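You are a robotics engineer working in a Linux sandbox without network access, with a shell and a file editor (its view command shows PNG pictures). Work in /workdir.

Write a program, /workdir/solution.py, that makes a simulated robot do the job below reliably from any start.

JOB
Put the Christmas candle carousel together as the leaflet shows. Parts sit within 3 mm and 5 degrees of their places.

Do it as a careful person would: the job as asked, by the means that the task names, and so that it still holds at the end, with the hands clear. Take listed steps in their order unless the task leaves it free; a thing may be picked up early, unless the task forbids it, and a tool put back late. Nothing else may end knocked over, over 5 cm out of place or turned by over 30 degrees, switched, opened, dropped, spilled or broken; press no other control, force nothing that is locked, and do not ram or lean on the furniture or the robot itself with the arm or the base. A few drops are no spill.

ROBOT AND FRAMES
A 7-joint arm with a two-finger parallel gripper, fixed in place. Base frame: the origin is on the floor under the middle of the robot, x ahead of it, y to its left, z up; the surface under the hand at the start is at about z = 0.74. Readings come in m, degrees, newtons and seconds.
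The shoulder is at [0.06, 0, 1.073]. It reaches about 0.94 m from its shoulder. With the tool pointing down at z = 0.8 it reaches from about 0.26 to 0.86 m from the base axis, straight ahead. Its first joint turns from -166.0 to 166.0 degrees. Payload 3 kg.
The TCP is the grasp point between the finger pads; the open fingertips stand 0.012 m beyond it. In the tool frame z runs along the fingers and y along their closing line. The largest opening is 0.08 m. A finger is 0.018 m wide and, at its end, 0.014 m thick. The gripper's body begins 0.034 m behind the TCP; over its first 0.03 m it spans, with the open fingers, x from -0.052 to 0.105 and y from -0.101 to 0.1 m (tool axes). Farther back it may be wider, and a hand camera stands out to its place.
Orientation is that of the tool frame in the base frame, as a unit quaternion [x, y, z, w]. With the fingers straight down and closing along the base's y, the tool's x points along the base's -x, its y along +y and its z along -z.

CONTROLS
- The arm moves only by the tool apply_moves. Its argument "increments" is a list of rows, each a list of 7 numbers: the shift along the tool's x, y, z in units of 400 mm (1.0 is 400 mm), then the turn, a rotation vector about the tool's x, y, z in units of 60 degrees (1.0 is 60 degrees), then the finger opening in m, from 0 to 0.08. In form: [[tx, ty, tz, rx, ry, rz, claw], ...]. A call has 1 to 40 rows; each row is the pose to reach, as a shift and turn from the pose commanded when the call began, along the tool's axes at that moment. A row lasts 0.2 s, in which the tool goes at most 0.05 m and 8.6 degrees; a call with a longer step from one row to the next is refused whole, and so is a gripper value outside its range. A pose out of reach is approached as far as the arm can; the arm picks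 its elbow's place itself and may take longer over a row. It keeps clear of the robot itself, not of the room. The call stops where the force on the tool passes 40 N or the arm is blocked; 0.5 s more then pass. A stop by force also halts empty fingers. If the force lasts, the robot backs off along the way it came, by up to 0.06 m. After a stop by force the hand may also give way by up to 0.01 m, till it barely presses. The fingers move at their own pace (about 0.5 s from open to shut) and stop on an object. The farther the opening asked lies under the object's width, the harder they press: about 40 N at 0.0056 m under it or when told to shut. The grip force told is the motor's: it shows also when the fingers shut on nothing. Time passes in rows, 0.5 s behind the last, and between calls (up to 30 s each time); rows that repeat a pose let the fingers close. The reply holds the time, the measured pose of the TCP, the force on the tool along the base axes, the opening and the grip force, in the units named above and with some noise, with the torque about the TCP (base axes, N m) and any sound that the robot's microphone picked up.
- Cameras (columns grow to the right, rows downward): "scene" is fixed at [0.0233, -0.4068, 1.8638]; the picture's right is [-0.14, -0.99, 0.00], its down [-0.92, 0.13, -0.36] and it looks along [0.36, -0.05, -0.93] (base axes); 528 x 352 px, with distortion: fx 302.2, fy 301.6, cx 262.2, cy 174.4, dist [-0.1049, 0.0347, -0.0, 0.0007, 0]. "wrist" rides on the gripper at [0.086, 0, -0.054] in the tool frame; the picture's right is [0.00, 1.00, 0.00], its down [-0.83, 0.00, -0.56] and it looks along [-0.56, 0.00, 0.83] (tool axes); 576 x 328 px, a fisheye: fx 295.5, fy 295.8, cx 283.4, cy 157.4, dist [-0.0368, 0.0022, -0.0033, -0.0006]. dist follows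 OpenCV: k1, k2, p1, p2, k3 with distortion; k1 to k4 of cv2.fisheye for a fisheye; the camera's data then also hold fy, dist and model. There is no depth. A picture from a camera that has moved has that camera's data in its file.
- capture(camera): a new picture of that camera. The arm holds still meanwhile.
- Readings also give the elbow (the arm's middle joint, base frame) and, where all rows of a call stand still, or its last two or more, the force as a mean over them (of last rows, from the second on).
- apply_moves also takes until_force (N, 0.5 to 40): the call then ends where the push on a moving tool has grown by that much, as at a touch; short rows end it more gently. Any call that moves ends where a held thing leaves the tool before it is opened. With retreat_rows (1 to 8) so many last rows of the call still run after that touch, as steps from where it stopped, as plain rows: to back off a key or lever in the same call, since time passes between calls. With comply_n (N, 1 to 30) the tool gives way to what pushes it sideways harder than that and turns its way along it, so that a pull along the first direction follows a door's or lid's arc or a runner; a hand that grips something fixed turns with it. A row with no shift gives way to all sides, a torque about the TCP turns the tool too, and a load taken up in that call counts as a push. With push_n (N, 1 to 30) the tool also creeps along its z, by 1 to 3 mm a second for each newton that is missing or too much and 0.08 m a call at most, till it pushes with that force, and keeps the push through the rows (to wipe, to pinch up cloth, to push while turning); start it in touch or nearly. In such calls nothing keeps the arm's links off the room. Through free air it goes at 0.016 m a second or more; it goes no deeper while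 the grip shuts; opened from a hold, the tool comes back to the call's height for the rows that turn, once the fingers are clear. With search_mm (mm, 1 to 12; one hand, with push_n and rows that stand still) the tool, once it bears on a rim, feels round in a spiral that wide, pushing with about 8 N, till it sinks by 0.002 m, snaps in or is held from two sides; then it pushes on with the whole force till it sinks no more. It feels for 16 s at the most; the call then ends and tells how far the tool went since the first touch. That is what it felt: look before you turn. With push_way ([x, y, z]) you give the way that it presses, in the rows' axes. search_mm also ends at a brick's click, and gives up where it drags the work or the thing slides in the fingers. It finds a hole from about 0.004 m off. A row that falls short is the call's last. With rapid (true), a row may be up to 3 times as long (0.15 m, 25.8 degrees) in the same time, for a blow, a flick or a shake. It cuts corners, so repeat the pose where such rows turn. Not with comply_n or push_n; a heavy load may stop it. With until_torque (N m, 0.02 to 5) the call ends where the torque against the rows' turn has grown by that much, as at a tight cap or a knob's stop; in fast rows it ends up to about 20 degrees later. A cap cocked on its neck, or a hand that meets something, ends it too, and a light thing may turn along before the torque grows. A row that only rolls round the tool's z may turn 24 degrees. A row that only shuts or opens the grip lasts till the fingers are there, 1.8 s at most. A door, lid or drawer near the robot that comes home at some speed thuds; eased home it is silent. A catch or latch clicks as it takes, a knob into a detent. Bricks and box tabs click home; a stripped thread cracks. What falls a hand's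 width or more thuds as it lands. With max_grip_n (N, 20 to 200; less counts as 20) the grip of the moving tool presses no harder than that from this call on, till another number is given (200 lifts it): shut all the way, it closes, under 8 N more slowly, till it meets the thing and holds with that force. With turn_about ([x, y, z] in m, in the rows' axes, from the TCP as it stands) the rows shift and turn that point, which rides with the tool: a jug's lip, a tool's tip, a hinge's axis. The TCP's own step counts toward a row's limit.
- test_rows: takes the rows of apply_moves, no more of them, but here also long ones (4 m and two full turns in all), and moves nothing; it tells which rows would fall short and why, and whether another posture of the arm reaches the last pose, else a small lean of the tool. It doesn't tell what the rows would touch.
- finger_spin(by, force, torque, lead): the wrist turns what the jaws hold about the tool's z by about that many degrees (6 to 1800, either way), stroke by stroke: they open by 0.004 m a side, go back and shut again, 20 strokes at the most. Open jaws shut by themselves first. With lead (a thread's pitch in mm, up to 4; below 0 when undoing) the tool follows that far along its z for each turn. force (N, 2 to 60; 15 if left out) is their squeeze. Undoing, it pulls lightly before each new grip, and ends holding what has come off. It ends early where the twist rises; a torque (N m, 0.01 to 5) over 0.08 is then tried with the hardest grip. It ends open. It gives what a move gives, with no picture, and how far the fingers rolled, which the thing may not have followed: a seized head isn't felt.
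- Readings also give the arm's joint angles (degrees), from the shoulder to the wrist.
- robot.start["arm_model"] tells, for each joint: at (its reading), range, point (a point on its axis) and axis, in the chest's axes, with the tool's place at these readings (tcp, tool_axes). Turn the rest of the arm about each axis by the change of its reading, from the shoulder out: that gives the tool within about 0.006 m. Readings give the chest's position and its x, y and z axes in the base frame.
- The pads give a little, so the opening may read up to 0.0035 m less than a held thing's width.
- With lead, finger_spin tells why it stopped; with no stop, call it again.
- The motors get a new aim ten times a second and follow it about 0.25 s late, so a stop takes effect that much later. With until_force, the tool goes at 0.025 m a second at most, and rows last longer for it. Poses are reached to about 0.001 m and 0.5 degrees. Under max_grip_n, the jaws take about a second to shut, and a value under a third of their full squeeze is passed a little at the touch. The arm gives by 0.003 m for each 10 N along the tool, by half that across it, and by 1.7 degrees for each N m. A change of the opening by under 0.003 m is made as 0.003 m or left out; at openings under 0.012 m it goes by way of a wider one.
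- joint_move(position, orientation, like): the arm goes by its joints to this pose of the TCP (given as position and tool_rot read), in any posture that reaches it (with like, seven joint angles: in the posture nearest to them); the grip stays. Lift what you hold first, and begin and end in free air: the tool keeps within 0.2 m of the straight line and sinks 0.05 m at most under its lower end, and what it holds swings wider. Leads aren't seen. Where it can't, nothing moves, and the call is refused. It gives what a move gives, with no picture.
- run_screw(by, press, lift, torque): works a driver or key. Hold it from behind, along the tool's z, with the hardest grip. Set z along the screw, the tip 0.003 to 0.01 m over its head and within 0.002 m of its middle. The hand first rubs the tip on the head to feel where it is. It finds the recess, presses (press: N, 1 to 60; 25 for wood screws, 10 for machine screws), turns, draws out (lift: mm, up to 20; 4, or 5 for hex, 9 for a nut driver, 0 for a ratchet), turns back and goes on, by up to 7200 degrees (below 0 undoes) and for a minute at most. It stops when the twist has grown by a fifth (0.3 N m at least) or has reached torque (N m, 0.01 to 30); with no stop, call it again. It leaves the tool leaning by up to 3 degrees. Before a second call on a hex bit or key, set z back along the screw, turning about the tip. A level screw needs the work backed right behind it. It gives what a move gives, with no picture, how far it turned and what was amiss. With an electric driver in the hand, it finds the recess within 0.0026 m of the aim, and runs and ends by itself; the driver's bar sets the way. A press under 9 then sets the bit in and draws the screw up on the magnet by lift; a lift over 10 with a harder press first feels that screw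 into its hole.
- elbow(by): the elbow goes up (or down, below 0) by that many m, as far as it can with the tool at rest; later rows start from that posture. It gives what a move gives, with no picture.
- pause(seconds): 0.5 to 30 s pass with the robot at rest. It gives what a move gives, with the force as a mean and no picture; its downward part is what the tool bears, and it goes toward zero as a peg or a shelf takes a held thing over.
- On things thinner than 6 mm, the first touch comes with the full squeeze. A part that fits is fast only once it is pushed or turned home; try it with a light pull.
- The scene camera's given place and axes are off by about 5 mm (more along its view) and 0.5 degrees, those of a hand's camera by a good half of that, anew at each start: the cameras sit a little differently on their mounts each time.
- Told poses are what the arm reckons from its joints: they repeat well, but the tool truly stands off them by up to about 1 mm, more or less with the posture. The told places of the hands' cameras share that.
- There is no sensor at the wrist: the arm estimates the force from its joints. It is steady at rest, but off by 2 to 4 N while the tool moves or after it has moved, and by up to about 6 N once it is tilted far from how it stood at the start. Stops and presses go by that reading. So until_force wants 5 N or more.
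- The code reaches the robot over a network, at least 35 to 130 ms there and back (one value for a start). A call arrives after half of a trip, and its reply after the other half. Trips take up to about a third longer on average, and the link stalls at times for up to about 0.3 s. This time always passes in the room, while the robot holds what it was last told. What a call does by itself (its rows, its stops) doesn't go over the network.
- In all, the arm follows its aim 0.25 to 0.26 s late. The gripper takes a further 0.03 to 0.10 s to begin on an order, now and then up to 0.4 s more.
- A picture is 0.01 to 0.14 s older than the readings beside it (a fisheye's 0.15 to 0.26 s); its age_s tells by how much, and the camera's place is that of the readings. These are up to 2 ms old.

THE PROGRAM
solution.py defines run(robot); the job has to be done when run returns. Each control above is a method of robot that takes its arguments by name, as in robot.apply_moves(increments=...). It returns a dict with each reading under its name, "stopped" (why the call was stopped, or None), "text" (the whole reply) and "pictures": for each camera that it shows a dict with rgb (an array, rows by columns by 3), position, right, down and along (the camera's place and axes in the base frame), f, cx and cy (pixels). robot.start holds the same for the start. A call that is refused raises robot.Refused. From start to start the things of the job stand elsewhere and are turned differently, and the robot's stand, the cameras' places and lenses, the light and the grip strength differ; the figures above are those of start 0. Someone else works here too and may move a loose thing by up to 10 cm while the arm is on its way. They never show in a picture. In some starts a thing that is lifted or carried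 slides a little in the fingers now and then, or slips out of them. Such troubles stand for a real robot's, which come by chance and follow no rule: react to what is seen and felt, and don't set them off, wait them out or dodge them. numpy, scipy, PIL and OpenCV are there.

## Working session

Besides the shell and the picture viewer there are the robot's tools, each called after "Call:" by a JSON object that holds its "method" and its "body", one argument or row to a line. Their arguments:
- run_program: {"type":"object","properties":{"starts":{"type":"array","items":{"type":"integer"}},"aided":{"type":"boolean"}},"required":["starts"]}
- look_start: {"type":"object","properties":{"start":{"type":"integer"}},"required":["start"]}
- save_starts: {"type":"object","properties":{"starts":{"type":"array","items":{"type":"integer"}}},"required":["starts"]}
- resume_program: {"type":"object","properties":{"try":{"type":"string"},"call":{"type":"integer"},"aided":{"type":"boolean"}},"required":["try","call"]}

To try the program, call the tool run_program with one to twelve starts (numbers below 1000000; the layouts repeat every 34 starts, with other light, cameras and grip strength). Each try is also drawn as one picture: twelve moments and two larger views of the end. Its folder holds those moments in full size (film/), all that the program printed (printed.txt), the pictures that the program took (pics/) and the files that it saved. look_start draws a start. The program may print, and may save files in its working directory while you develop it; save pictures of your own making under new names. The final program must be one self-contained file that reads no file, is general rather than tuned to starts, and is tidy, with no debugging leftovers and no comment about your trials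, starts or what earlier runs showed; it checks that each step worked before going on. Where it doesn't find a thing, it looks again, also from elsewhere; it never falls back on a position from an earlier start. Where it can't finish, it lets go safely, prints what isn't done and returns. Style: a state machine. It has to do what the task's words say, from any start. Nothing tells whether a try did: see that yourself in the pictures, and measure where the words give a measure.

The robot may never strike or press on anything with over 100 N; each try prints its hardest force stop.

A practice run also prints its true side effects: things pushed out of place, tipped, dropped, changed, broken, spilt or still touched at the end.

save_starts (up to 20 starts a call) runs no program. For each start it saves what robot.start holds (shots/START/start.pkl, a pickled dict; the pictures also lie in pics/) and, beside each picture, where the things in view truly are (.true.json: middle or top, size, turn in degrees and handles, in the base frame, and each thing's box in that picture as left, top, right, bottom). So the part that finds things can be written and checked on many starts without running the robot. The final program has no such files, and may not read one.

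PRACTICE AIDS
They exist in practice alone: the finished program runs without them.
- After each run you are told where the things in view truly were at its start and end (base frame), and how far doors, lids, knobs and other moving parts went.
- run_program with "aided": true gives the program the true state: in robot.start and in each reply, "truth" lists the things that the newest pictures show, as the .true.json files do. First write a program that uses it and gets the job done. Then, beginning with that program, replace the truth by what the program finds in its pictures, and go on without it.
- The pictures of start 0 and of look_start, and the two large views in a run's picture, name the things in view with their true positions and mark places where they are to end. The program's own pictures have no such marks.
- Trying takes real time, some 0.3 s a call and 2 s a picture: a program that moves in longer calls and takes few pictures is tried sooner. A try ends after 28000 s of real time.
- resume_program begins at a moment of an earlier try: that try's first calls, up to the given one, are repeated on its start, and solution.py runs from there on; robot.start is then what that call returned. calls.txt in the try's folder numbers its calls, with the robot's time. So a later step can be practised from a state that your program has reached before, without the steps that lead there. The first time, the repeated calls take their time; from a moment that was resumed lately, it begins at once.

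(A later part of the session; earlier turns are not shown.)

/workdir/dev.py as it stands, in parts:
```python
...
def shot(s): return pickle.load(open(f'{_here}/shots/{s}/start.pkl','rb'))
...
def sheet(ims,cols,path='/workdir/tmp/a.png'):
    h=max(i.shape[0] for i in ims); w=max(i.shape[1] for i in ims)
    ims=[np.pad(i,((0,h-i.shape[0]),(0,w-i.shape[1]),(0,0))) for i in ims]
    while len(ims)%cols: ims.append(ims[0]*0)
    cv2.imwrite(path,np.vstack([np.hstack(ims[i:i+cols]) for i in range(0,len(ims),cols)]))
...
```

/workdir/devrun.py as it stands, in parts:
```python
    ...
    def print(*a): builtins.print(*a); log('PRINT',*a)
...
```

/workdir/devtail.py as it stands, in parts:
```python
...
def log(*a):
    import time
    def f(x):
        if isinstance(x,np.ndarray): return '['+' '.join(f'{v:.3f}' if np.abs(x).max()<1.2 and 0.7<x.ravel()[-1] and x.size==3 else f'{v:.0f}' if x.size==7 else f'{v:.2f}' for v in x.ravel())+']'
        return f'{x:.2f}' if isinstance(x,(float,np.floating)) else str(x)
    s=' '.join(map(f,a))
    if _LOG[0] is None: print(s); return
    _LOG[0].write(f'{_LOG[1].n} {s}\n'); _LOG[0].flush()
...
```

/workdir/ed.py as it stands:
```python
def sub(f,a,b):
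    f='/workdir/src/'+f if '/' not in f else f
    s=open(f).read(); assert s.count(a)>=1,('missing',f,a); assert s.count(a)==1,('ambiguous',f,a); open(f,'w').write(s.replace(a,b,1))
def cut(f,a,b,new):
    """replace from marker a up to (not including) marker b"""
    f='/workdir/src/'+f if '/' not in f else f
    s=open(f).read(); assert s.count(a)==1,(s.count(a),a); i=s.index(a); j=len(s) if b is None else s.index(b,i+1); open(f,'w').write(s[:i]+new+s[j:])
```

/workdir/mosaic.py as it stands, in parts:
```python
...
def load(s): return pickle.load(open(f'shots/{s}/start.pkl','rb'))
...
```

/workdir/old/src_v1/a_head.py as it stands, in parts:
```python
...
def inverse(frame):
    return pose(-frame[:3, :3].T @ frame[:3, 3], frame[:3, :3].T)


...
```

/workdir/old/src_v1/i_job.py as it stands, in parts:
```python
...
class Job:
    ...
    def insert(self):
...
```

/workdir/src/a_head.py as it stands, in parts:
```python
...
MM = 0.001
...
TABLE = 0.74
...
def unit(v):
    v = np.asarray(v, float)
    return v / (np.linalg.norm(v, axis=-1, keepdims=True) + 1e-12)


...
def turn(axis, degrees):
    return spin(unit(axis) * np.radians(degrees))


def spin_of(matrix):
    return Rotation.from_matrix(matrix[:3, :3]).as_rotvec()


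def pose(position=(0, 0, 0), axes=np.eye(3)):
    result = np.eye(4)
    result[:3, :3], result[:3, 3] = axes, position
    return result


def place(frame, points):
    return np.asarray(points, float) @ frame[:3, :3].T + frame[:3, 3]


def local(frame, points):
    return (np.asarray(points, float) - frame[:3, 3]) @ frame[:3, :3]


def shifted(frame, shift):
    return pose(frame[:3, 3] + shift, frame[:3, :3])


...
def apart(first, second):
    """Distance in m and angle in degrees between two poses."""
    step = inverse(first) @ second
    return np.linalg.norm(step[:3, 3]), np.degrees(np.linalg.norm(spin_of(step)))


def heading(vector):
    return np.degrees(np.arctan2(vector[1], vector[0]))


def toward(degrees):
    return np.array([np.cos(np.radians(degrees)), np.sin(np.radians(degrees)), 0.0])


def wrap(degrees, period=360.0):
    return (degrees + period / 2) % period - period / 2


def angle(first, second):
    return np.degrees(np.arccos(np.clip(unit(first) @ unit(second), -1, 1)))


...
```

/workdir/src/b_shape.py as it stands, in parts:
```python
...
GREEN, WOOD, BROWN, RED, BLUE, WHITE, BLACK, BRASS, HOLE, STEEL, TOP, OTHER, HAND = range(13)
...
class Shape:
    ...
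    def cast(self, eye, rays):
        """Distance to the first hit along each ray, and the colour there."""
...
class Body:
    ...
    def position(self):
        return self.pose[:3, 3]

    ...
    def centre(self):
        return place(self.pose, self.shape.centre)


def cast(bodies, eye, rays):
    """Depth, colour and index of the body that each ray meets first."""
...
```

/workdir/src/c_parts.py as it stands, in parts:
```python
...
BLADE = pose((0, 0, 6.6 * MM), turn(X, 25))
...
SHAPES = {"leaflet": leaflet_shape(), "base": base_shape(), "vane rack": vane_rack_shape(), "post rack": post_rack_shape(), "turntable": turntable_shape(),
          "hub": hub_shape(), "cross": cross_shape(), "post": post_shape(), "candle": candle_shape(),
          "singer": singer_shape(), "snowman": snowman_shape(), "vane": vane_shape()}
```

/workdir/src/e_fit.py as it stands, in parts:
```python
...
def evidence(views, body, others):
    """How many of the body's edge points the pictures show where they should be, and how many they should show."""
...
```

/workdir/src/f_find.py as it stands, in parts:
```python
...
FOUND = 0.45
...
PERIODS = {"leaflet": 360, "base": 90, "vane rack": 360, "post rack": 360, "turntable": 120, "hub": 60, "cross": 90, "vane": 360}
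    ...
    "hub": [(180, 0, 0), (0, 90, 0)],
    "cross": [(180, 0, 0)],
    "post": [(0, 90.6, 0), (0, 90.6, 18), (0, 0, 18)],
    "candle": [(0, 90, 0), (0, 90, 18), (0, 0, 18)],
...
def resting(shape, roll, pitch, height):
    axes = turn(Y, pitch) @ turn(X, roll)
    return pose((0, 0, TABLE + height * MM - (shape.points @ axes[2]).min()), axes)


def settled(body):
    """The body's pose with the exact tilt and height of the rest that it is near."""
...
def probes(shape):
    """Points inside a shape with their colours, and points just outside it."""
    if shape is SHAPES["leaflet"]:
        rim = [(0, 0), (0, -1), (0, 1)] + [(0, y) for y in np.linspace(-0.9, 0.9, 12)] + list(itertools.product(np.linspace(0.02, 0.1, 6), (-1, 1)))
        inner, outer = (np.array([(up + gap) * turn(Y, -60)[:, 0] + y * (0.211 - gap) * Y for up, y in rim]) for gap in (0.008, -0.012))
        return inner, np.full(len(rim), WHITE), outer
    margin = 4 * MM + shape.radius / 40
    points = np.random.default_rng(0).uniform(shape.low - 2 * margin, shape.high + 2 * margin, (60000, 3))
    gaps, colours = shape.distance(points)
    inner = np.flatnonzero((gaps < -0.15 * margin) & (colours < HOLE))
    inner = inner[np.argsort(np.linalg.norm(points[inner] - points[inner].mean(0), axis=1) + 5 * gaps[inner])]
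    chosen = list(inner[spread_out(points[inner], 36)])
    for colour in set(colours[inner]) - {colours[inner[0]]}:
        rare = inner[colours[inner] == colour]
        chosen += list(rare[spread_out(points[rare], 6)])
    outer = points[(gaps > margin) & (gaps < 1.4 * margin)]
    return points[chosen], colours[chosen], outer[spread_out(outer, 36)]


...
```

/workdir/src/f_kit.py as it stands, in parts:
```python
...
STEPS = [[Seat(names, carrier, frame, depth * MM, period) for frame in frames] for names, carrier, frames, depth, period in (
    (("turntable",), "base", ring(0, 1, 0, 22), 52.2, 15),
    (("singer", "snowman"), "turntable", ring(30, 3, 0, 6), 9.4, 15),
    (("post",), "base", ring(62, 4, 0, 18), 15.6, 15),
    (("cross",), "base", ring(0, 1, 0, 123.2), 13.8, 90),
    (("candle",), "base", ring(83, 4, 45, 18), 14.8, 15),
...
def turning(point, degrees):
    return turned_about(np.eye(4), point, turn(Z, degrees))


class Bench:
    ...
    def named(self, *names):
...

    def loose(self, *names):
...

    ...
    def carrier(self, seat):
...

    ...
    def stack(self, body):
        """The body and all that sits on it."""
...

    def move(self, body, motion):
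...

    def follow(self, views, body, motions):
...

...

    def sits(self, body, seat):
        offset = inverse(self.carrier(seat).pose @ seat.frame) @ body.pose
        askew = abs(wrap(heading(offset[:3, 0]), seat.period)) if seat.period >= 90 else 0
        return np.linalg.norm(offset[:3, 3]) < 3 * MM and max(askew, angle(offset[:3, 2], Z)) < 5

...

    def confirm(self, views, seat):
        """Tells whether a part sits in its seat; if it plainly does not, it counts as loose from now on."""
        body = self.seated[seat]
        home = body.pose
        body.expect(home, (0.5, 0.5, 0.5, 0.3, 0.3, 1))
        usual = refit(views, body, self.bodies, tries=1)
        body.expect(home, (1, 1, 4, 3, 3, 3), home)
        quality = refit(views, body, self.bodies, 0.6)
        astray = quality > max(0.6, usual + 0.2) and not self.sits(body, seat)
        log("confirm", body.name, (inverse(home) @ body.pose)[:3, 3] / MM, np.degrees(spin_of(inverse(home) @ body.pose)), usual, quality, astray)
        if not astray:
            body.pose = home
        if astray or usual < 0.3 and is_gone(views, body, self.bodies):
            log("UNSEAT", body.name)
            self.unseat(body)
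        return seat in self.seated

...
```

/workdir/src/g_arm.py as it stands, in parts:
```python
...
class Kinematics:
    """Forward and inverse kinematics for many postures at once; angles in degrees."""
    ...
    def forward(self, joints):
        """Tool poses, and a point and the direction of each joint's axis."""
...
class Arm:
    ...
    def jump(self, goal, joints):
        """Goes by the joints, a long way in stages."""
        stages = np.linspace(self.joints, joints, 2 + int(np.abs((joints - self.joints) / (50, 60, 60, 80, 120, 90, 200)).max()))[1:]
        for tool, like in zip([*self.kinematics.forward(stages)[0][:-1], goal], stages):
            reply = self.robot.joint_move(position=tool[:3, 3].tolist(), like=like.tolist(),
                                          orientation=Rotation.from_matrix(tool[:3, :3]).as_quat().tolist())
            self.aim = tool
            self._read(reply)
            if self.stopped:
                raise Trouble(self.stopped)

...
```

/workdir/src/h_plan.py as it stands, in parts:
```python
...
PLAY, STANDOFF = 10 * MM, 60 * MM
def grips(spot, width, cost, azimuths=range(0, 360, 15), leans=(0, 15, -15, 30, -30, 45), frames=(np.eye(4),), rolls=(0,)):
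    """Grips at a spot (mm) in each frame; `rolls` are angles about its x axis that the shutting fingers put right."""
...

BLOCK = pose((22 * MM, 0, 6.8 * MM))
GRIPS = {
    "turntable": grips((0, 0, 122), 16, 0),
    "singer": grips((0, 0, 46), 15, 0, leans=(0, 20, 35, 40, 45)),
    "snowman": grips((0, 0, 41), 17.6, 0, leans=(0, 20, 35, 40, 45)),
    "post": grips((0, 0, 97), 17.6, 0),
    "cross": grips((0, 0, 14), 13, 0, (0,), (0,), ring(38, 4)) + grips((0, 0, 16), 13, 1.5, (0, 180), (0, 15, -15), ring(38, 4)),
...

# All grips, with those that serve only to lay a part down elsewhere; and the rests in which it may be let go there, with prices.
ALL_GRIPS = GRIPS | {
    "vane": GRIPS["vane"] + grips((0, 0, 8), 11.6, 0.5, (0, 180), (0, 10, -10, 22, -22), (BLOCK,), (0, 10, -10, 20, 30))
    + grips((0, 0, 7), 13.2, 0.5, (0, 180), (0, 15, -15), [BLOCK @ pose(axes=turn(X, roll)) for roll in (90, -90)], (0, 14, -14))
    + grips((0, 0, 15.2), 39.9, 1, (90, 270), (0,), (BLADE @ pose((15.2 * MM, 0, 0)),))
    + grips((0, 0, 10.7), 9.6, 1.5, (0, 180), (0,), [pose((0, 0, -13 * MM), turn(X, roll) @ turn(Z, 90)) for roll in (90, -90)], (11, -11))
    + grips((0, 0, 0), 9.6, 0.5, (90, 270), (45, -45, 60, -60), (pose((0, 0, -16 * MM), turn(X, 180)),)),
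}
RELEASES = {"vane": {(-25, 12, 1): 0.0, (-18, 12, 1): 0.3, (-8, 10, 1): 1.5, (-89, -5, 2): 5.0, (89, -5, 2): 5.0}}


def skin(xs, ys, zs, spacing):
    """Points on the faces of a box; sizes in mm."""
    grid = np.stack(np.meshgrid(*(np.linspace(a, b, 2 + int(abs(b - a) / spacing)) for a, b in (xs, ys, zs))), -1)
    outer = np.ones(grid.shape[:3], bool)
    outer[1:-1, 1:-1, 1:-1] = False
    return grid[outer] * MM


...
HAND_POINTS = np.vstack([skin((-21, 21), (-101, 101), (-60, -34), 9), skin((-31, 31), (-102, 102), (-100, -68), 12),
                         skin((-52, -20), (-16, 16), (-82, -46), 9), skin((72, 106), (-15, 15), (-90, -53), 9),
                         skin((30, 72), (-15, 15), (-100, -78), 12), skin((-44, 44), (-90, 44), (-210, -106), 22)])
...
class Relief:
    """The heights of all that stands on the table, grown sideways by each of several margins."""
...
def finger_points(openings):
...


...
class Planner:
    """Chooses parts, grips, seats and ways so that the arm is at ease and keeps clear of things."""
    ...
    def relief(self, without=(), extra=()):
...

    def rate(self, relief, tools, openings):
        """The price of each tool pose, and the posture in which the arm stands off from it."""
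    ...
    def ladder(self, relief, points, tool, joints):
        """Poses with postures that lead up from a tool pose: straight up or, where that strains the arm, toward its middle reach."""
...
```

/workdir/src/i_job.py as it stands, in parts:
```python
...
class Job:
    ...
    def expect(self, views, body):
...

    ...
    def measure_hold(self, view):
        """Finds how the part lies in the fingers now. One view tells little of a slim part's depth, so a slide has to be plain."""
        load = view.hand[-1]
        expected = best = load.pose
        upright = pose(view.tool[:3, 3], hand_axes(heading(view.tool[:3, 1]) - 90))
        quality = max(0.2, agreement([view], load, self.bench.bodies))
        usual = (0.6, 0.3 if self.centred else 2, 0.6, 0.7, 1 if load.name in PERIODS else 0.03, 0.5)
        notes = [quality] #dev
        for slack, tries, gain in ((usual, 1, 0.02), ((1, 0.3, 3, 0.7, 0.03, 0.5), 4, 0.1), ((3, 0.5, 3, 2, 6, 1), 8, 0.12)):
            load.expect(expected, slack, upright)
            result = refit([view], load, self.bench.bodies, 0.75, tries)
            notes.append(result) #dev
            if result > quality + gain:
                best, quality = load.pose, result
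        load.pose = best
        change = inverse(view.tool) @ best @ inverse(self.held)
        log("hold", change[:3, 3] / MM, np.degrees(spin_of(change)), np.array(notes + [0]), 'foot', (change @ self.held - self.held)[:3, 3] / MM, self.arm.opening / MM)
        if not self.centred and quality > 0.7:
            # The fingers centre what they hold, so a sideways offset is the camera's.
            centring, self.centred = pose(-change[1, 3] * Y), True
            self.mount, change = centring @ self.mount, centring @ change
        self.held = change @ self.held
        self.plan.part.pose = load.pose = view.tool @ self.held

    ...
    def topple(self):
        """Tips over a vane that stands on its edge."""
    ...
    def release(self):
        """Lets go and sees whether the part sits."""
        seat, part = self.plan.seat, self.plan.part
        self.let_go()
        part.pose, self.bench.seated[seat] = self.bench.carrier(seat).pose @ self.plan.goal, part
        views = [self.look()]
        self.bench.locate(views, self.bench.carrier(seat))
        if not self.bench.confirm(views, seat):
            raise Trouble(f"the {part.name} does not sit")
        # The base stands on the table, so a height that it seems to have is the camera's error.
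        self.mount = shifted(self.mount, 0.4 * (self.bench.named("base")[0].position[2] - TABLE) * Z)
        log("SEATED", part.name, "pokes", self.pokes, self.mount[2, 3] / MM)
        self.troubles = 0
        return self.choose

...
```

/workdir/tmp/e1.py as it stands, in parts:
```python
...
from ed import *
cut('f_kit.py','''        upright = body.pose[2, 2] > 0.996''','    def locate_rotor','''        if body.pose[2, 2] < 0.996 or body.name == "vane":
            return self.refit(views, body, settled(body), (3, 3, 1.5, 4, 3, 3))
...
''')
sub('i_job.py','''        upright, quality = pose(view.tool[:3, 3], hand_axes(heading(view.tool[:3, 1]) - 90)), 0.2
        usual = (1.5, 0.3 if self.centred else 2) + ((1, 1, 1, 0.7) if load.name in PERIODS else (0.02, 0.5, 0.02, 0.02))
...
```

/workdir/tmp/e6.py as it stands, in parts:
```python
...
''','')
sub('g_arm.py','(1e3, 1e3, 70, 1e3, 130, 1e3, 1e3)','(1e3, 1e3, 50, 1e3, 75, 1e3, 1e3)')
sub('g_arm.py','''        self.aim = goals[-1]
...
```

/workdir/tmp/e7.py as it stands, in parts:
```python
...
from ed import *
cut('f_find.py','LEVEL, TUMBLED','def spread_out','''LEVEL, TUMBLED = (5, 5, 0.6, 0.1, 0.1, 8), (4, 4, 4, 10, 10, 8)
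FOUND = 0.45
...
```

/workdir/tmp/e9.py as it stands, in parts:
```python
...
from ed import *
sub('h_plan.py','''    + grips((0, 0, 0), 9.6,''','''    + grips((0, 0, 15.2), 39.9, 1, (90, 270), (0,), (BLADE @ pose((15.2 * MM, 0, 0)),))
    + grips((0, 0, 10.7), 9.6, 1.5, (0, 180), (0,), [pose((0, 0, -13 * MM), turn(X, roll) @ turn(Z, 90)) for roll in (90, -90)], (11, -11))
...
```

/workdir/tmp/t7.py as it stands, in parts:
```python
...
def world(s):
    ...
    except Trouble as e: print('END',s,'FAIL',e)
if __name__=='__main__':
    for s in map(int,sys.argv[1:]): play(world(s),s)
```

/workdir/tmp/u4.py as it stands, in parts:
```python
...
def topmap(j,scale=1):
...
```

```bash
cd /workdir && cp -r src tmp/src_016 && python3 - <<'E'
from ed import *
cut('f_kit.py','    def sits(self','    def confirm(self','''    def sits(self, body, seat, leeway=1.0):
        offset = inverse(self.carrier(seat).pose @ seat.frame) @ body.pose
        askew = abs(wrap(heading(offset[:3, 0]), seat.period)) if seat.period >= 90 else 0
        return np.linalg.norm(offset[:3, 3]) < 3 * MM * leeway and max(askew, angle(offset[:3, 2], Z)) < 5 * leeway

    def refit(self, views, body, expected, slack, least=FOUND):
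        """Fits a body near a pose and moves what sits on it along; tells whether it is there."""
        known = body.pose
        self.move(body, expected @ inverse(known))
        body.expect(expected, slack)
        quality = refit(views, body, self.bodies, least + 0.17)
        fitted, body.pose = body.pose, expected
        self.move(body, (fitted if quality > least else known) @ inverse(expected))
        log("locate", body.name, (place(fitted, body.shape.centre) - place(known, body.shape.centre)) / MM, np.degrees(spin_of(fitted @ inverse(known))), quality)
        return quality > least

    def locate(self, views, body):
        """Fits a body that should be near its known pose; tells whether it is there."""
        if body in self.seated.values():
            return self.locate_rotor(views, body)
        if body.pose[2, 2] < 0.996 or body.name == "vane":
            return self.refit(views, body, settled(body), (3, 3, 1.5, 4, 3, 3))
        slack = (3, 3, 0.05 if body.name == "candle" else 1, 0.05, 0.05, 4 if body.name in PERIODS else 0.01)
        return self.refit(views, body, settled(body), slack)

    def locate_rotor(self, views, body):
        """Finds how far the turntable or the hub has turned. The turntable lies in the shade, so the base tells where it is."""
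        base, period = self.named("base")[0], PERIODS[body.name] if self.stack(body) == [body] else 360
        if body.name == "turntable" and not self.locate(views, base):
            return False
        slack, least = ((1.5, 1.5, 0.7, 0.2, 0.2), FOUND) if body.name == "hub" else ((0.1, 0.1, 0.1, 0.03, 0.03), 0.22)
        centred = base.pose @ pose(local(base.pose, body.position) * Z, turn(Z, heading(base.pose[:3, :3].T @ body.pose[:3, 0])))
        self.move(body, centred @ inverse(body.pose))
        self.follow(views, body, [turning(body.position, degrees) for degrees in sorted(range(-period // 2, period // 2, 6), key=abs)])
        guesses, best, most = [centred, body.pose][:1 + (apart(centred, body.pose)[1] > 1)], centred, 0.0
        for expected, play in itertools.product(guesses, (4, 0.7)):
            if self.refit(views, body, expected, (*slack, play), least):
                met = sum(evidence(views, rider, self.bodies)[0] for rider in self.stack(body))
                if met > 1.05 * most:
                    best, most = body.pose, met
        self.move(body, best @ inverse(body.pose))
        log("ROTOR", body.name, apart(centred, best)[1]) if apart(centred, best)[1] > 3 else 0
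        return most > 0

''')
sub('f_kit.py','''        astray = quality > max(0.6, usual + 0.2) and not self.sits(body, seat)
''','''        leeway = max(1, min(np.linalg.norm(view.eye - body.centre) for view in views) / 0.15)
        astray = quality > max(0.6, usual + 0.2) and not self.sits(body, seat, leeway)
''')
sub('i_job.py','''        # The base stands on the table, so a height that it seems to have is the camera's error.
        self.mount = shifted(self.mount, 0.4 * (self.bench.named("base")[0].position[2] - TABLE) * Z)
''','''        if seat.carrier != "hub":
            # The base stands on the table, so a height that it seems to have is the camera's error.
            self.mount = shifted(self.mount, 0.4 * (self.bench.named("base")[0].position[2] - TABLE) * Z)
''')
sub('f_find.py','''    "cross": [(180, 0, 0)],
''','')
sub('h_plan.py','''    + grips((0, 0, 10.7), 9.6, 1.5, (0, 180), (0,), [pose((0, 0, -13 * MM), turn(X, roll) @ turn(Z, 90)) for roll in (90, -90)], (11, -11))
''','')
E
sed -n 53,152p src/b_shape.py; grep -h "joint_move\|refus" runs/016_start*/notes.txt | cut -c1-300 | head
```

```text
    def done(self):
        self.low, self.high = self.points.min(0), self.points.max(0)
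        self.centre = (self.low + self.high) / 2
        self.radius = np.linalg.norm(self.points - self.centre, axis=1).max() + self.spacing
        return self

    def outline(self, eye):
        """Points and tangents of all edges, and of the cones' flanks as seen from the eye."""
        points, tangents = [self.points], [self.tangents]
        for x, y, z0, z1, r0, r1, _ in self.cones:
            reach = (r0 + (r1 - r0) * (eye[2] - z0) / (z1 - z0)) / (np.hypot(eye[0] - x, eye[1] - y) + 1e-9)
            for side in (-1, 1):
                a = np.arctan2(eye[1] - y, eye[0] - x) + side * np.arccos(min(1, max(-1, reach)))
                start = np.array([x + r0 * np.cos(a), y + r0 * np.sin(a), z0])
                step = np.array([(r1 - r0) * np.cos(a), (r1 - r0) * np.sin(a), z1 - z0])
                length = np.hypot(r1 - r0, z1 - z0)
                points.append(start + self._shares(length) * step)
                tangents.append(np.broadcast_to(step / length, points[-1].shape))
        return np.vstack(points), np.vstack(tangents)

    def cast(self, eye, rays):
        """Distance to the first hit along each ray, and the colour there."""
        depths, colours = [], []
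        if len(self.cones):
            x, y, z0, z1, r0, r1, colour = self.cones.T[:, :, None]
            dx, dy, dz = rays.T + 1e-12
            slope = (r1 - r0) / (z1 - z0)
            ex, ey, er = eye[0] - x, eye[1] - y, r0 + slope * (eye[2] - z0)
            a = dx * dx + dy * dy - (slope * dz) ** 2
            b = ex * dx + ey * dy - er * slope * dz
            square = b * b - a * (ex * ex + ey * ey - er * er)
            root = np.sqrt(np.maximum(square, 0))
            enter, leave = (-b - root) / a, (-b + root) / a
            widening = slope * dz > 0
            enter = np.where((a < 0) & ~widening, -np.inf, enter)
            leave = np.where((a < 0) & widening, np.inf, leave)
            t0, t1 = (z0 - eye[2]) / dz, (z1 - eye[2]) / dz
            enter, leave = np.maximum(enter, np.minimum(t0, t1)), np.minimum(leave, np.maximum(t0, t1))
            depths.extend(np.where((square > 0) & (enter < leave) & (enter > 0), enter, np.inf))
            colours.extend(colour[:, 0])
        for normals, offsets, colour in self.prisms:
            speed = normals @ rays.T + 1e-12
            t = (offsets - normals @ eye)[:, None] / speed
            enter, leave = np.where(speed < 0, t, -np.inf).max(0), np.where(speed > 0, t, np.inf).min(0)
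            depths.append(np.where((enter < leave) & (enter > 0), enter, np.inf))
            colours.append(colour)
        depths = np.array(depths)
        return depths.min(0), np.array(colours, int)[depths.argmin(0)]

    def distance(self, points):
        """A lower bound on each point's distance from the shape (negative inside), and the nearest colour."""
        x, y, z0, z1, r0, r1, colour = self.cones.T[:, :, None]
        share = np.clip((points[:, 2] - z0) / (z1 - z0), 0, 1)
        side = np.hypot(points[:, 0] - x, points[:, 1] - y) - r0 - (r1 - r0) * share
        end = np.maximum(z0 - points[:, 2], points[:, 2] - z1)
        gaps, colours = list(np.where((side > 0) & (end > 0), np.hypot(side, end), np.maximum(side, end))), list(colour[:, 0])
        for normals, offsets, colour in self.prisms:
            gaps.append((normals @ points.T - offsets[:, None]).max(0))
            colours.append(colour)
        return np.min(gaps, 0), np.array(colours, int)[np.argmin(gaps, 0)]


class Body:
    """A shape at a pose. It may be off by `slack`: mm along and degrees about the axes of `anchor`."""

    def __init__(self, name, shape, frame, slack=FIRM):
        self.name, self.shape = name, shape
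        self.expect(frame, slack)

    def expect(self, frame, slack, anchor=None):
        self.pose, self.slack = frame, slack
        self.anchor = inverse(frame) @ (pose(self.centre) if anchor is None else anchor)

    def nudged(self, frame, move):
        """That pose of the body after a move of its anchor."""
        return frame @ self.anchor @ move @ inverse(self.anchor)

    @property
    def position(self):
        return self.pose[:3, 3]

    @property
    def centre(self):
        return place(self.pose, self.shape.centre)


def cast(bodies, eye, rays):
    """Depth, colour and index of the body that each ray meets first."""
    depth, colour, index = np.full(len(rays), np.inf), np.full(len(rays), GREEN), np.full(len(rays), -1)
    for number, body in enumerate(bodies):
        offset = body.centre - eye
        along = rays @ offset
        near = np.flatnonzero((offset @ offset - along ** 2 < body.shape.radius ** 2) & (along > -body.shape.radius))
        if len(near):
            hit, paint = body.shape.cast(local(body.pose, eye), rays[near] @ body.pose[:3, :3])
            first = hit < depth[near]
            depth[near[first]], colour[near[first]], index[near[first]] = hit[first], paint[first], number
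    return depth, colour, index
```

```bash
cd /workdir && diff -rq src tmp/src_016; grep -h "PRINT" runs/016_start*/notes.txt | cut -c1-260 | sort -k3 | uniq -f1 -c | head -40
```

```text
Files src/f_find.py and tmp/src_016/f_find.py differ
Files src/f_kit.py and tmp/src_016/f_kit.py differ
Files src/h_plan.py and tmp/src_016/h_plan.py differ
Files src/i_job.py and tmp/src_016/i_job.py differ
      3 305 PRINT Not done: 1 x cross on the base
      3 305 PRINT Not done: 1 x hub on the turntable
      2 305 PRINT Not done: 1 x singer or snowman on the turntable
      1 937 PRINT Not done: 3 x vane on the hub
      3 305 PRINT Not done: 4 x candle on the base
      2 305 PRINT Not done: 4 x post on the base
      3 305 PRINT Not done: 6 x vane on the hub
     13 148 PRINT align: the turntable is not where it was
      2 171 PRINT carry: it found no way there; nothing moved
     11 367 PRINT choose: there is no way to handle the cross
      9 159 PRINT choose: there is no way to handle the singer
      9 791 PRINT choose: there is no way to handle the vane
      2 206 PRINT pick: stopped in row 6: the held thing left the tool; the commanded pose is now the measured one
      1 357 PRINT pick: the fingers missed the cross
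      1 65 PRINT pick: the fingers missed the snowman
      6 688 PRINT pick: the fingers missed the vane
      1 164 PRINT pick: the pose is out of reach
      1 404 PRINT recover: the candle has left the fingers
      1 207 PRINT recover: the post has left the fingers
      1 937 PRINT seated 17 real 1856 cpu 217
      1 698 PRINT seated 20 real 1456 cpu 127
      1 703 PRINT seated 20 real 1465 cpu 119
      1 662 PRINT seated 20 real 1497 cpu 126
      1 871 PRINT seated 20 real 1778 cpu 192
      1 598 PRINT seated 3 real 1231 cpu 140
      1 305 PRINT seated 3 real 619 cpu 119
      1 600 PRINT seated 8 real 1201 cpu 168
```

```bash
cd /workdir && python3 - <<'E'
from ed import *
sub('f_find.py','''    inner = np.flatnonzero((gaps < -0.15 * margin) & (colours < HOLE))
''','''    inner = np.flatnonzero((gaps < -0.15 * margin) & (colours < HOLE))
    inner = inner[shape.cast(100 * Z, unit(points[inner] - 100 * Z))[1] != HOLE]
''')
sub('g_arm.py','''        """Goes by the joints, a long way in stages."""
        stages = np.linspace(self.joints, joints, 2 + int(np.abs((joints - self.joints) / (50, 60, 60, 80, 120, 90, 200)).max()))[1:]
''','''        """Goes by the joints; a long or sagging way in stages."""
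        heights = self.kinematics.forward(np.linspace(self.joints, joints, 9))[0][:, 2, 3]
        length, sag = np.abs((joints - self.joints) / (50, 60, 60, 80, 120, 90, 200)).max(), heights[[0, -1]].min() - heights.min()
        stages = np.linspace(self.joints, joints, 2 + int(length + np.sqrt(sag / 0.012)))[1:]
''')
sub('i_job.py','''        for slack, tries, gain in ((usual, 1, 0.02), ((1, 0.3, 3, 0.7, 0.03, 0.5), 4, 0.1), ((3, 0.5, 3, 2, 6, 1), 8, 0.12)):
''','''        plain = 0.06 if load.name in PERIODS else 0.1
        for slack, tries, gain in ((usual, 1, 0.02), ((1, 0.3, 3, 0.7, 0.03, 0.5), 4, plain), ((3, 0.5, 3, 2, 6, 1), 8, 1.2 * plain)):
''')
cut('h_plan.py','# All grips, with those','def skin(','''# All grips, with those that serve only to lay a part down elsewhere; and the rests in which it may be let go there, with prices.
ALL_GRIPS = GRIPS | {
    "turntable": GRIPS["turntable"] + grips((0, 0, 75), 16, 1, (0, 15, -15), (50, 56, 62)),
    "singer": GRIPS["singer"] + grips((0, 0, 46), 15, 1, leans=(-15, -30)) + grips((-5, 0, 22), 19, 1, (0, 10, -10), (42, 48, 55)),
    "snowman": GRIPS["snowman"] + grips((0, 0, 41), 17.6, 1, leans=(-15, -30)) + grips((-4.5, 0, 18), 24, 1, (0, 10, -10), (42, 48, 55)),
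    "post": GRIPS["post"] + grips((-7.5, 0, 97), 17.6, 1, (0, 6, -6), (35, 45, 55, 65)) + grips((7.5, 0, 97), 17.6, 1, (180,), (-45, -55, -65)),
    "candle": GRIPS["candle"] + grips((-9.5, 0, 58), 13.6, 1, (0,), (35, 45, 55)) + grips((9.5, 0, 58), 13.6, 1, (180,), (-45, -55)),
    "vane": GRIPS["vane"] + grips((0, 0, 8), 11.6, 0.5, (0, 180), (0, 10, -10, 22, -22), (BLOCK,), (0, 10, -10, 20, 30))
    + grips((0, 0, 7), 13.2, 0.5, (0, 180), (0, 15, -15), [BLOCK @ pose(axes=turn(X, roll)) for roll in (90, -90)], (0, 14, -14))
    + grips((0, 0, 15.2), 39.9, 1, (90, 270), (0,), (BLADE @ pose((15.2 * MM, 0, 0)),))
    + grips((0, 0, 0), 9.6, 0.5, (90, 270), (45, -45, 60, -60), (pose((0, 0, -16 * MM), turn(X, 180)),)),
}
RELEASES = {"vane": {(-25, 12, 1): 0.0, (-18, 12, 1): 0.3, (-8, 10, 1): 1.5, (-89, -5, 2): 5.0, (89, -5, 2): 5.0, (160, 5, 1): 9.0}}


''')
E
timeout 560 python3 tmp/t7.py 7 12 0 2>&1 | grep -v "^PLAN.*seat\|Warn\|log(" | cut -c1-150
```

```text
spin 120.0
spin 120.0
PLAN singer [0.866 0.267 0.770] 3.67 TABLE [0.00 0.00 46.00] lean -15.00 roll 0.00 [18 71 1 43 0 52 -183] [10 33 -0 103 -1 58 -5]
PLAN vane [0.184 0.708 0.758] 11.22 TABLE [0.00 0.00 -16.00] lean 45.00 roll 0.00 [82 48 -4 80 -9 58 2] [61 31 -1 110 -5 64 3]
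END 7 FAIL there is no way to handle the vane
PLAN vane [0.614 0.498 0.747] 1.11 TABLE [15.20 -6.42 20.38] lean -25.00 roll 0.00 [47 46 -6 91 -11 32 12] [60 13 0 141 -0 38 90]
spin -150.0
END 12 FAIL the arm finds no clear way
spin -135.0
PLAN singer [0.266 -0.797 0.762] 1.51 TABLE [0.00 0.00 46.00] lean -15.00 roll 0.00 [-77 61 2 61 -1 42 -184] [-81 23 -1 121 -2 51 -5]
END 0 FAIL there is no way to handle the cross
```

```bash
cd /workdir && cat > tmp/v1.py <<'E'
import sys; sys.path.insert(0,'/workdir'); sys.path.insert(0,'/workdir/tmp')
from t7 import *
j=world(25); b=j.bench; base=b.named('base')[0]; sh=j.arm.kinematics.shoulder
print(base.position, np.linalg.norm((base.position-sh)[:2]), 'yaw rel', wrap(heading(base.pose[:3,0])-heading(base.position-sh),90))
for st in STEPS[:4]:
    for s in st:
        p=b.loose(*s.names)[0]; p.pose=b.carrier(s).pose@s.frame; b.seated[s]=p
p0=base.pose
_,after,w,pr=map(np.array,zip(*GRIPS['candle']))
u=unit((sh-base.position)*(1,1,0))
for d in (0,0.015,0.03,0.045,0.06):
  for yaw in (0,-25,25):
    b.move(base,shifted(p0,d*u)@pose(axes=turn(Z,yaw))@inverse(base.pose))
    r=j.planner.relief()
    print(d,yaw,[round(float((j.planner.rate(r,base.pose@s.frame@after,w+PLAY)[0]+pr).min()),1) for s in STEPS[4]])
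E
python3 tmp/v1.py
```

```text
[0.7186 0.4052 0.7419] 0.773083534373976 yaw rel -37.83215013485747
0 0 [0.5, 0.8, 1.1, inf]
0 -25 [4.8, 0.5, 0.7, inf]
0 25 [0.8, 0.8, inf, inf]
0.015 0 [0.6, 0.8, 0.5, inf]
0.015 -25 [3.1, 0.6, 0.8, inf]
0.015 25 [0.8, 0.5, 4.6, inf]
0.03 0 [0.6, 0.9, 0.5, inf]
0.03 -25 [1.6, 0.6, 0.8, inf]
0.03 25 [0.8, 0.8, 1.3, inf]
0.045 0 [0.6, 0.9, 0.7, inf]
0.045 -25 [1.4, 0.6, 0.8, inf]
0.045 25 [0.8, 0.6, 1.3, 3.7]
0.06 0 [0.6, 1.0, 0.7, 1.4]
0.06 -25 [1.4, 0.9, 0.8, 3.3]
0.06 25 [0.8, 0.6, 0.6, 2.8]
```

```bash
cd /workdir && cat > tmp/v2.py <<'E'
import sys; sys.path.insert(0,'/workdir'); sys.path.insert(0,'/workdir/tmp')
from t7 import *
from u4 import topmap, why
j=world(25); b=j.bench; base=b.named('base')[0]; sh=j.arm.kinematics.shoulder
others=np.vstack([place(x.pose,x.shape.points) for x in b.bodies if x is not base]); T=KDTree(others[:,:2])
fixed=np.vstack([place(x.pose,x.shape.points) for x in b.bodies if x.name in('vane rack','post rack','leaflet')]); F=KDTree(fixed[:,:2])
h=heading(sh-base.position)
for d in (0.045,0.06,0.08,0.1):
    print(d,[(a,round(1000*(T.query((base.position+d*toward(h+a))[:2])[0]-0.102)),round(1000*(F.query((base.position+d*toward(h+a))[:2])[0]-0.102))) for a in (-45,-30,-15,0,15,30,45)])
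ims=[topmap(j)]
for s in (7,12):
    j=world(s); ims.append(topmap(j))
    for p in j.bench.loose('vane'):
        before,after,w,pr=map(np.array,zip(*ALL_GRIPS['vane']))
        c=j.planner.rate(j.planner.relief([p]),settled(p)@before,w+PLAY)[0]+pr
        print(s,p.centre,Rotation.from_matrix(p.pose[:3,:3]).as_euler('xyz',True).round(),'r',np.linalg.norm(p.centre[:2]-(0.06,0)).round(2),c.min(), j.planner.topple(p) is not None)
sheet(ims,2)
E
python3 tmp/v2.py; timeout 400 python3 tmp/t7.py 7 12 2>&1 | grep -B4 "END" | cut -c1-150
```

```text
0.045 [(-45, 17, 19), (-30, 7, 25), (-15, -1, 33), (0, -7, 44), (15, -8, 56), (30, -5, 46), (45, 2, 39)]
0.06 [(-45, 5, 5), (-30, -2, 13), (-15, -13, 26), (0, -21, 40), (15, -23, 51), (30, -19, 37), (45, -9, 26)]
0.08 [(-45, -14, -14), (-30, -16, -1), (-15, -29, 16), (0, -39, 35), (15, -43, 46), (30, -36, 26), (45, -20, 10)]
0.1 [(-45, -31, -31), (-30, -32, -15), (-15, -45, 6), (0, -58, 31), (15, -63, 43), (30, -51, 18), (45, -28, -5)]
7 [0.3235 0.4076 0.7469] [-34.   9. -96.] r 0.49 1.303969117874346 False
7 [0.5801 0.6253 0.7486] [-38.   8. 108.] r 0.81 1.0557759359965573 False
7 [0.184  0.7081 0.7582] [141.  10. 173.] r 0.72 2.1916624614692632 False
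7 [0.4763 0.6314 0.7479] [-38.   8. 136.] r 0.76 1.0645444616911717 False
7 [0.2881 0.8268 0.7583] [139.  10. 154.] r 0.86 inf False
7 [0.3303 0.726  0.7637] [ 3.  3. 45.] r 0.77 0.017203686365960136 False
12 [0.3882 0.281  0.7471] [-36.   8. 133.] r 0.43 2.270712093559564 False
12 [0.3513 0.7268 0.7589] [139.  10. 156.] r 0.78 2.2153467139241054 False
12 [0.6137 0.4983 0.7468] [-37.   8. 128.] r 0.74 1.069023351426197 False
12 [0.132  0.6395 0.7571] [ 141.   10. -119.] r 0.64 2.222339378302914 False
12 [0.5364 0.6032 0.7468] [-37.   7. 131.] r 0.77 1.0573872506089774 False
12 [0.4105 0.577  0.762 ] [ 2.  3. 45.] r 0.68 0.01748880531271858 False
PLAN vane [0.476 0.631 0.748] 3.53 seat [22.00 0.00 13.80] lean -0.00 roll 25.00 [62 47 -7 91 -12 32 -71] [32 28 0 91 -0 61 55]
PLAN vane [0.323 0.408 0.747] 3.72 seat [22.00 0.00 13.80] lean 10.00 roll 14.00 [-13 57 65 119 -40 56 -192] [34 23 0 97 -0 70 -182]
PLAN vane [0.184 0.708 0.758] 11.22 TABLE [0.00 0.00 -16.00] lean 45.00 roll 0.00 [82 48 -4 80 -9 58 2] [61 31 -1 110 -5 64 3]
PLAN vane [0.310 0.475 0.747] 2.49 seat [22.00 0.00 13.80] lean 10.00 roll 14.00 [52 22 6 148 -3 -14 -94] [33 25 3 97 9 53 -66]
END 7 FAIL there is no way to handle the vane
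--
PLAN vane [0.411 0.577 0.762] 0.03 seat [22.00 0.00 13.80] lean -0.00 roll 0.00 [59 37 0 100 1 47 14] [34 20 0 104 -0 57 -1]
PLAN vane [0.290 0.390 0.747] 1.60 seat [22.00 0.00 15.80] lean -0.00 roll 14.00 [78 16 -9 141 -31 41 34] [37 10 0 118 0 53 -118]
PLAN vane [0.536 0.603 0.747] 2.34 seat [22.00 0.00 13.80] lean -0.00 roll 19.00 [59 47 -9 94 -14 24 -67] [34 7 0 122 0 51 -181]
PLAN vane [0.388 0.281 0.747] 4.17 seat [22.00 0.00 13.80] lean -10.00 roll 19.00 [93 23 -35 160 45 -16 -116] [27 20 2 102 8 64 50]
END 12 FAIL the arm finds no clear way
```

View /workdir/tmp/a.png

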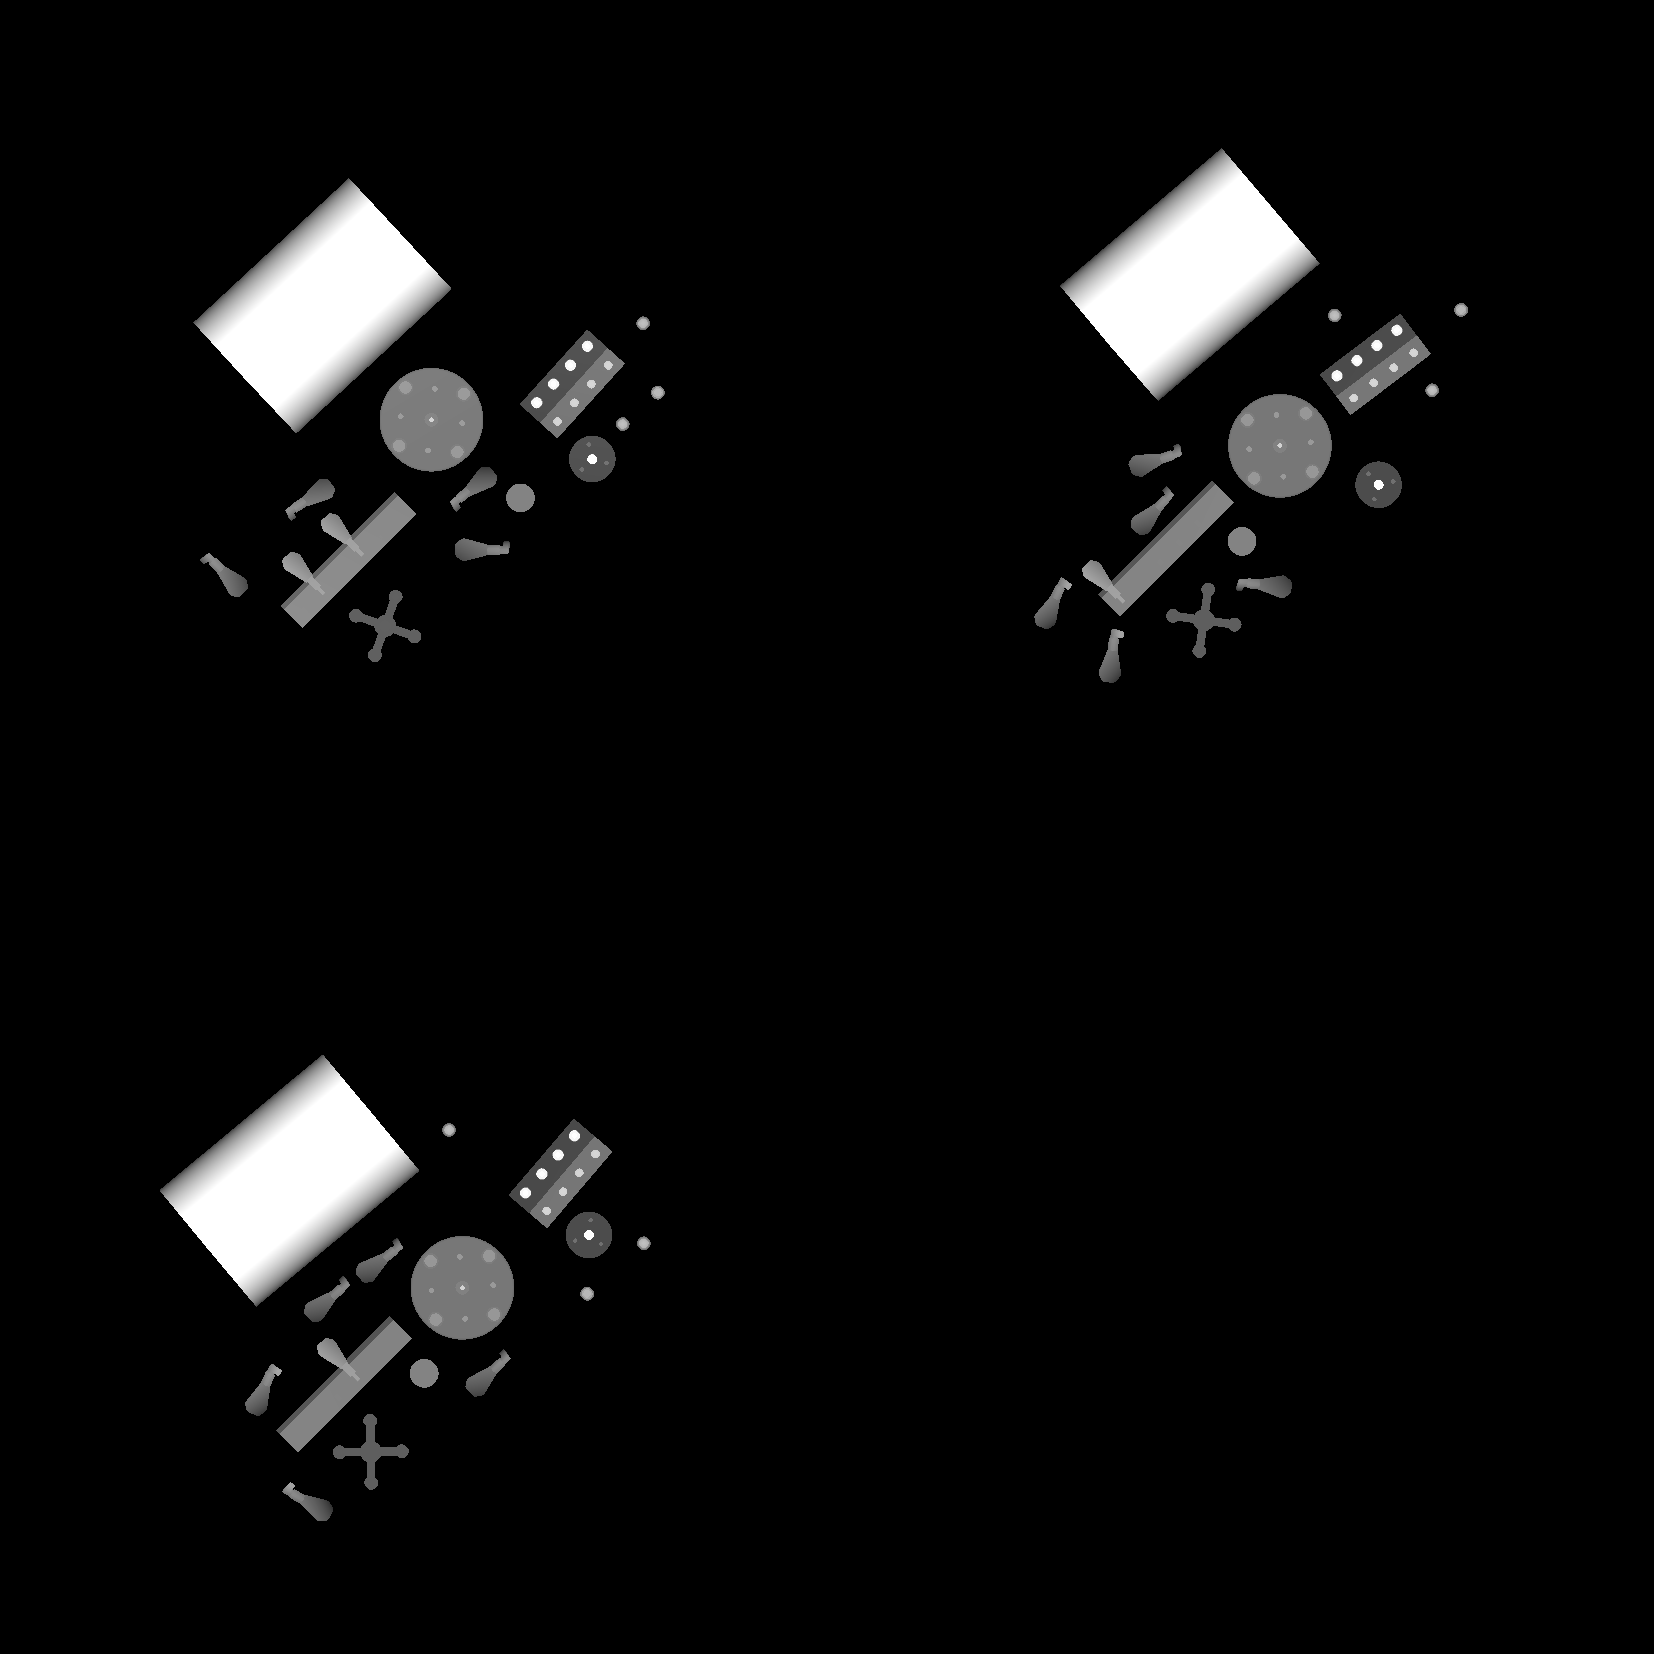

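```bash
cd /workdir && python3 - <<'E'
from ed import *
sub('h_plan.py','''(0, 180), (0, 10, -10, 22, -22), (BLOCK,), (0, 10, -10, 20, 30))''','''(0, 180), (0, 10, -10, 22, -22, 34, -34), (BLOCK,), (0, 10, -10, 20, 30))''')
sub('h_plan.py','''39.9, 1, (90, 270), (0,), (BLADE''','''39.9, 1, (90, 270), (0, 20, -20, 38, -38), (BLADE''')
sub('h_plan.py','''(90, 270), (45, -45, 60, -60), (pose((0, 0, -16 * MM), turn(X, 180)),)),''','''(90, 270), range(-75, 76, 15), (TAB,))
    + grips((0, 0, 0), 4.7, 2, (0, 180), (0, 18, -18, 34, -34), (TAB,), (0, 15, -15, 30, -30)),''')
sub('h_plan.py','''BLOCK = pose((22 * MM, 0, 6.8 * MM))
''','''BLOCK, TAB = pose((22 * MM, 0, 6.8 * MM)), pose((0, 0, -16 * MM), turn(X, 180))
''')
E
cat > tmp/v3.py <<'E'
import sys; sys.path.insert(0,'/workdir'); sys.path.insert(0,'/workdir/tmp')
from t7 import *
import collections
far=collections.defaultdict(list)
for f in glob.glob('shots/*/pics/*.true.json'):
    d=json.load(open(f)); d=d if isinstance(d,list) else d.get('things',d)
    for t in d:
        p=t.get('middle') or t.get('top'); far[re.sub(r'[ _]?\d+','',t['name'])].append((round(float(np.hypot(p[0]-.06,p[1])),2),f.split('/')[1]))
for k,v in far.items(): v=sorted(set(v)); print(k,v[:2],v[-5:])
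j=world(7); rel=Relief([],j.bench.table)
def scan(name,rests,rs):
  before,after,w,pr=map(np.array,zip(*ALL_GRIPS[name]))
  for rest in rests:
    for r in rs:
        row=[]
        for yaw in range(0,360,30):
            f=pose(axes=turn(Z,yaw+45))@resting(SHAPES[name],*rest); f=shifted(f,((0.06,0,0)+r*toward(45)-place(f,SHAPES[name].centre))*(1,1,0))
            row.append((j.planner.rate(rel,f@before,w+PLAY)[0]+pr).min())
        print(name,rest,r,' '.join(f'{x:4.1f}' for x in row))
if __name__=='__main__': scan('vane',[(-38,9,0),(140,10,0),(89,-11,0),(-89,-11,0)],(0.36,0.8,0.86))
E
python3 tmp/v3.py
```

```text
Traceback (most recent call last):
  File "/workdir/tmp/v3.py", line 8, in <module>
    p=t.get('middle') or t.get('top'); far[re.sub(r'[ _]?\d+','',t['name'])].append((round(float(np.hypot(p[0]-.06,p[1])),2),f.split('/')[1]))
                                                                                                          ~^^^
TypeError: 'NoneType' object is not subscriptable
```

```bash
cd /workdir && cat > tmp/v4.py <<'E'
import sys; sys.path.insert(0,'/workdir'); sys.path.insert(0,'/workdir/tmp')
from t7 import *
import dev
j=world(12); orig=Planner.route
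def route(self,start,end,load,floor):
    try: return orig(self,start,end,load,floor)
    except Trouble:
        relief, points = self.relief(), np.vstack([HAND_POINTS, finger_points(0.08)[0], finger_points(0.02)[0], load])
        for e in (start,end):
            for t,q in self.ladder(relief,points,*e): print('  rung',t[:3,3],q.round())
            print()
        raise
Planner.route=route
play(j,12)
E
python3 tmp/v4.py 2>&1 | grep -v "^PLAN" | tail -24; python3 -c "
from dev import *
k=Kinematics(shot(0)); print(k.low,k.high)"
```

```text
spin -150.0
  rung [0.388  0.2474 0.8199] [  93.   23.  -35.  160.   45.  -16. -116.]
  rung [0.4124 0.2725 0.8599] [ 119.   27.  -63.  154.   49.    3. -121.]
  rung [0.4124 0.2725 0.8999] [ 137.   29.  -82.  156.   44.   10. -117.]
  rung [0.4124 0.2725 0.9399] [ 148.   36.  -95.  155.   47.   21. -121.]
  rung [0.4124 0.2725 0.9799] [ 152.   46. -103.  153.   52.   33. -125.]
  rung [0.4124 0.2725 1.0199] [ 152.   57. -108.  151.   56.   45. -129.]
  rung [0.4124 0.2725 1.0599] [ 149.   67. -112.  147.   58.   57. -133.]
  rung [0.4124 0.2725 1.0999] [ 146.   72. -117.  144.   57.   66. -135.]
  rung [0.4124 0.2725 1.1399] [ 145.   72. -121.  140.   54.   70. -134.]
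  rung [0.4124 0.2725 1.1799] [ 144.   69. -126.  136.   49.   73. -133.]

  rung [0.5932 0.3154 0.9935] [ 27.  20.   2. 102.   8.  64.  50.]
  rung [0.5932 0.3154 1.0335] [ 27.  18.   2. 100.   8.  69.  50.]
  rung [0.5932 0.3154 1.0735] [27. 16.  1. 96.  8. 74. 51.]
  rung [0.5932 0.3154 1.1135] [27. 15.  1. 91.  8. 80. 52.]
  rung [0.5932 0.3154 1.1535] [27. 15.  1. 86.  8. 85. 52.]
  rung [0.5932 0.3154 1.1935] [27. 15.  1. 79.  8. 91. 53.]

END 12 FAIL the arm finds no clear way
[-164.  -99. -164.    6. -164.  -33. -209.] [164.  99. 164. 174. 164. 179. 119.]
```

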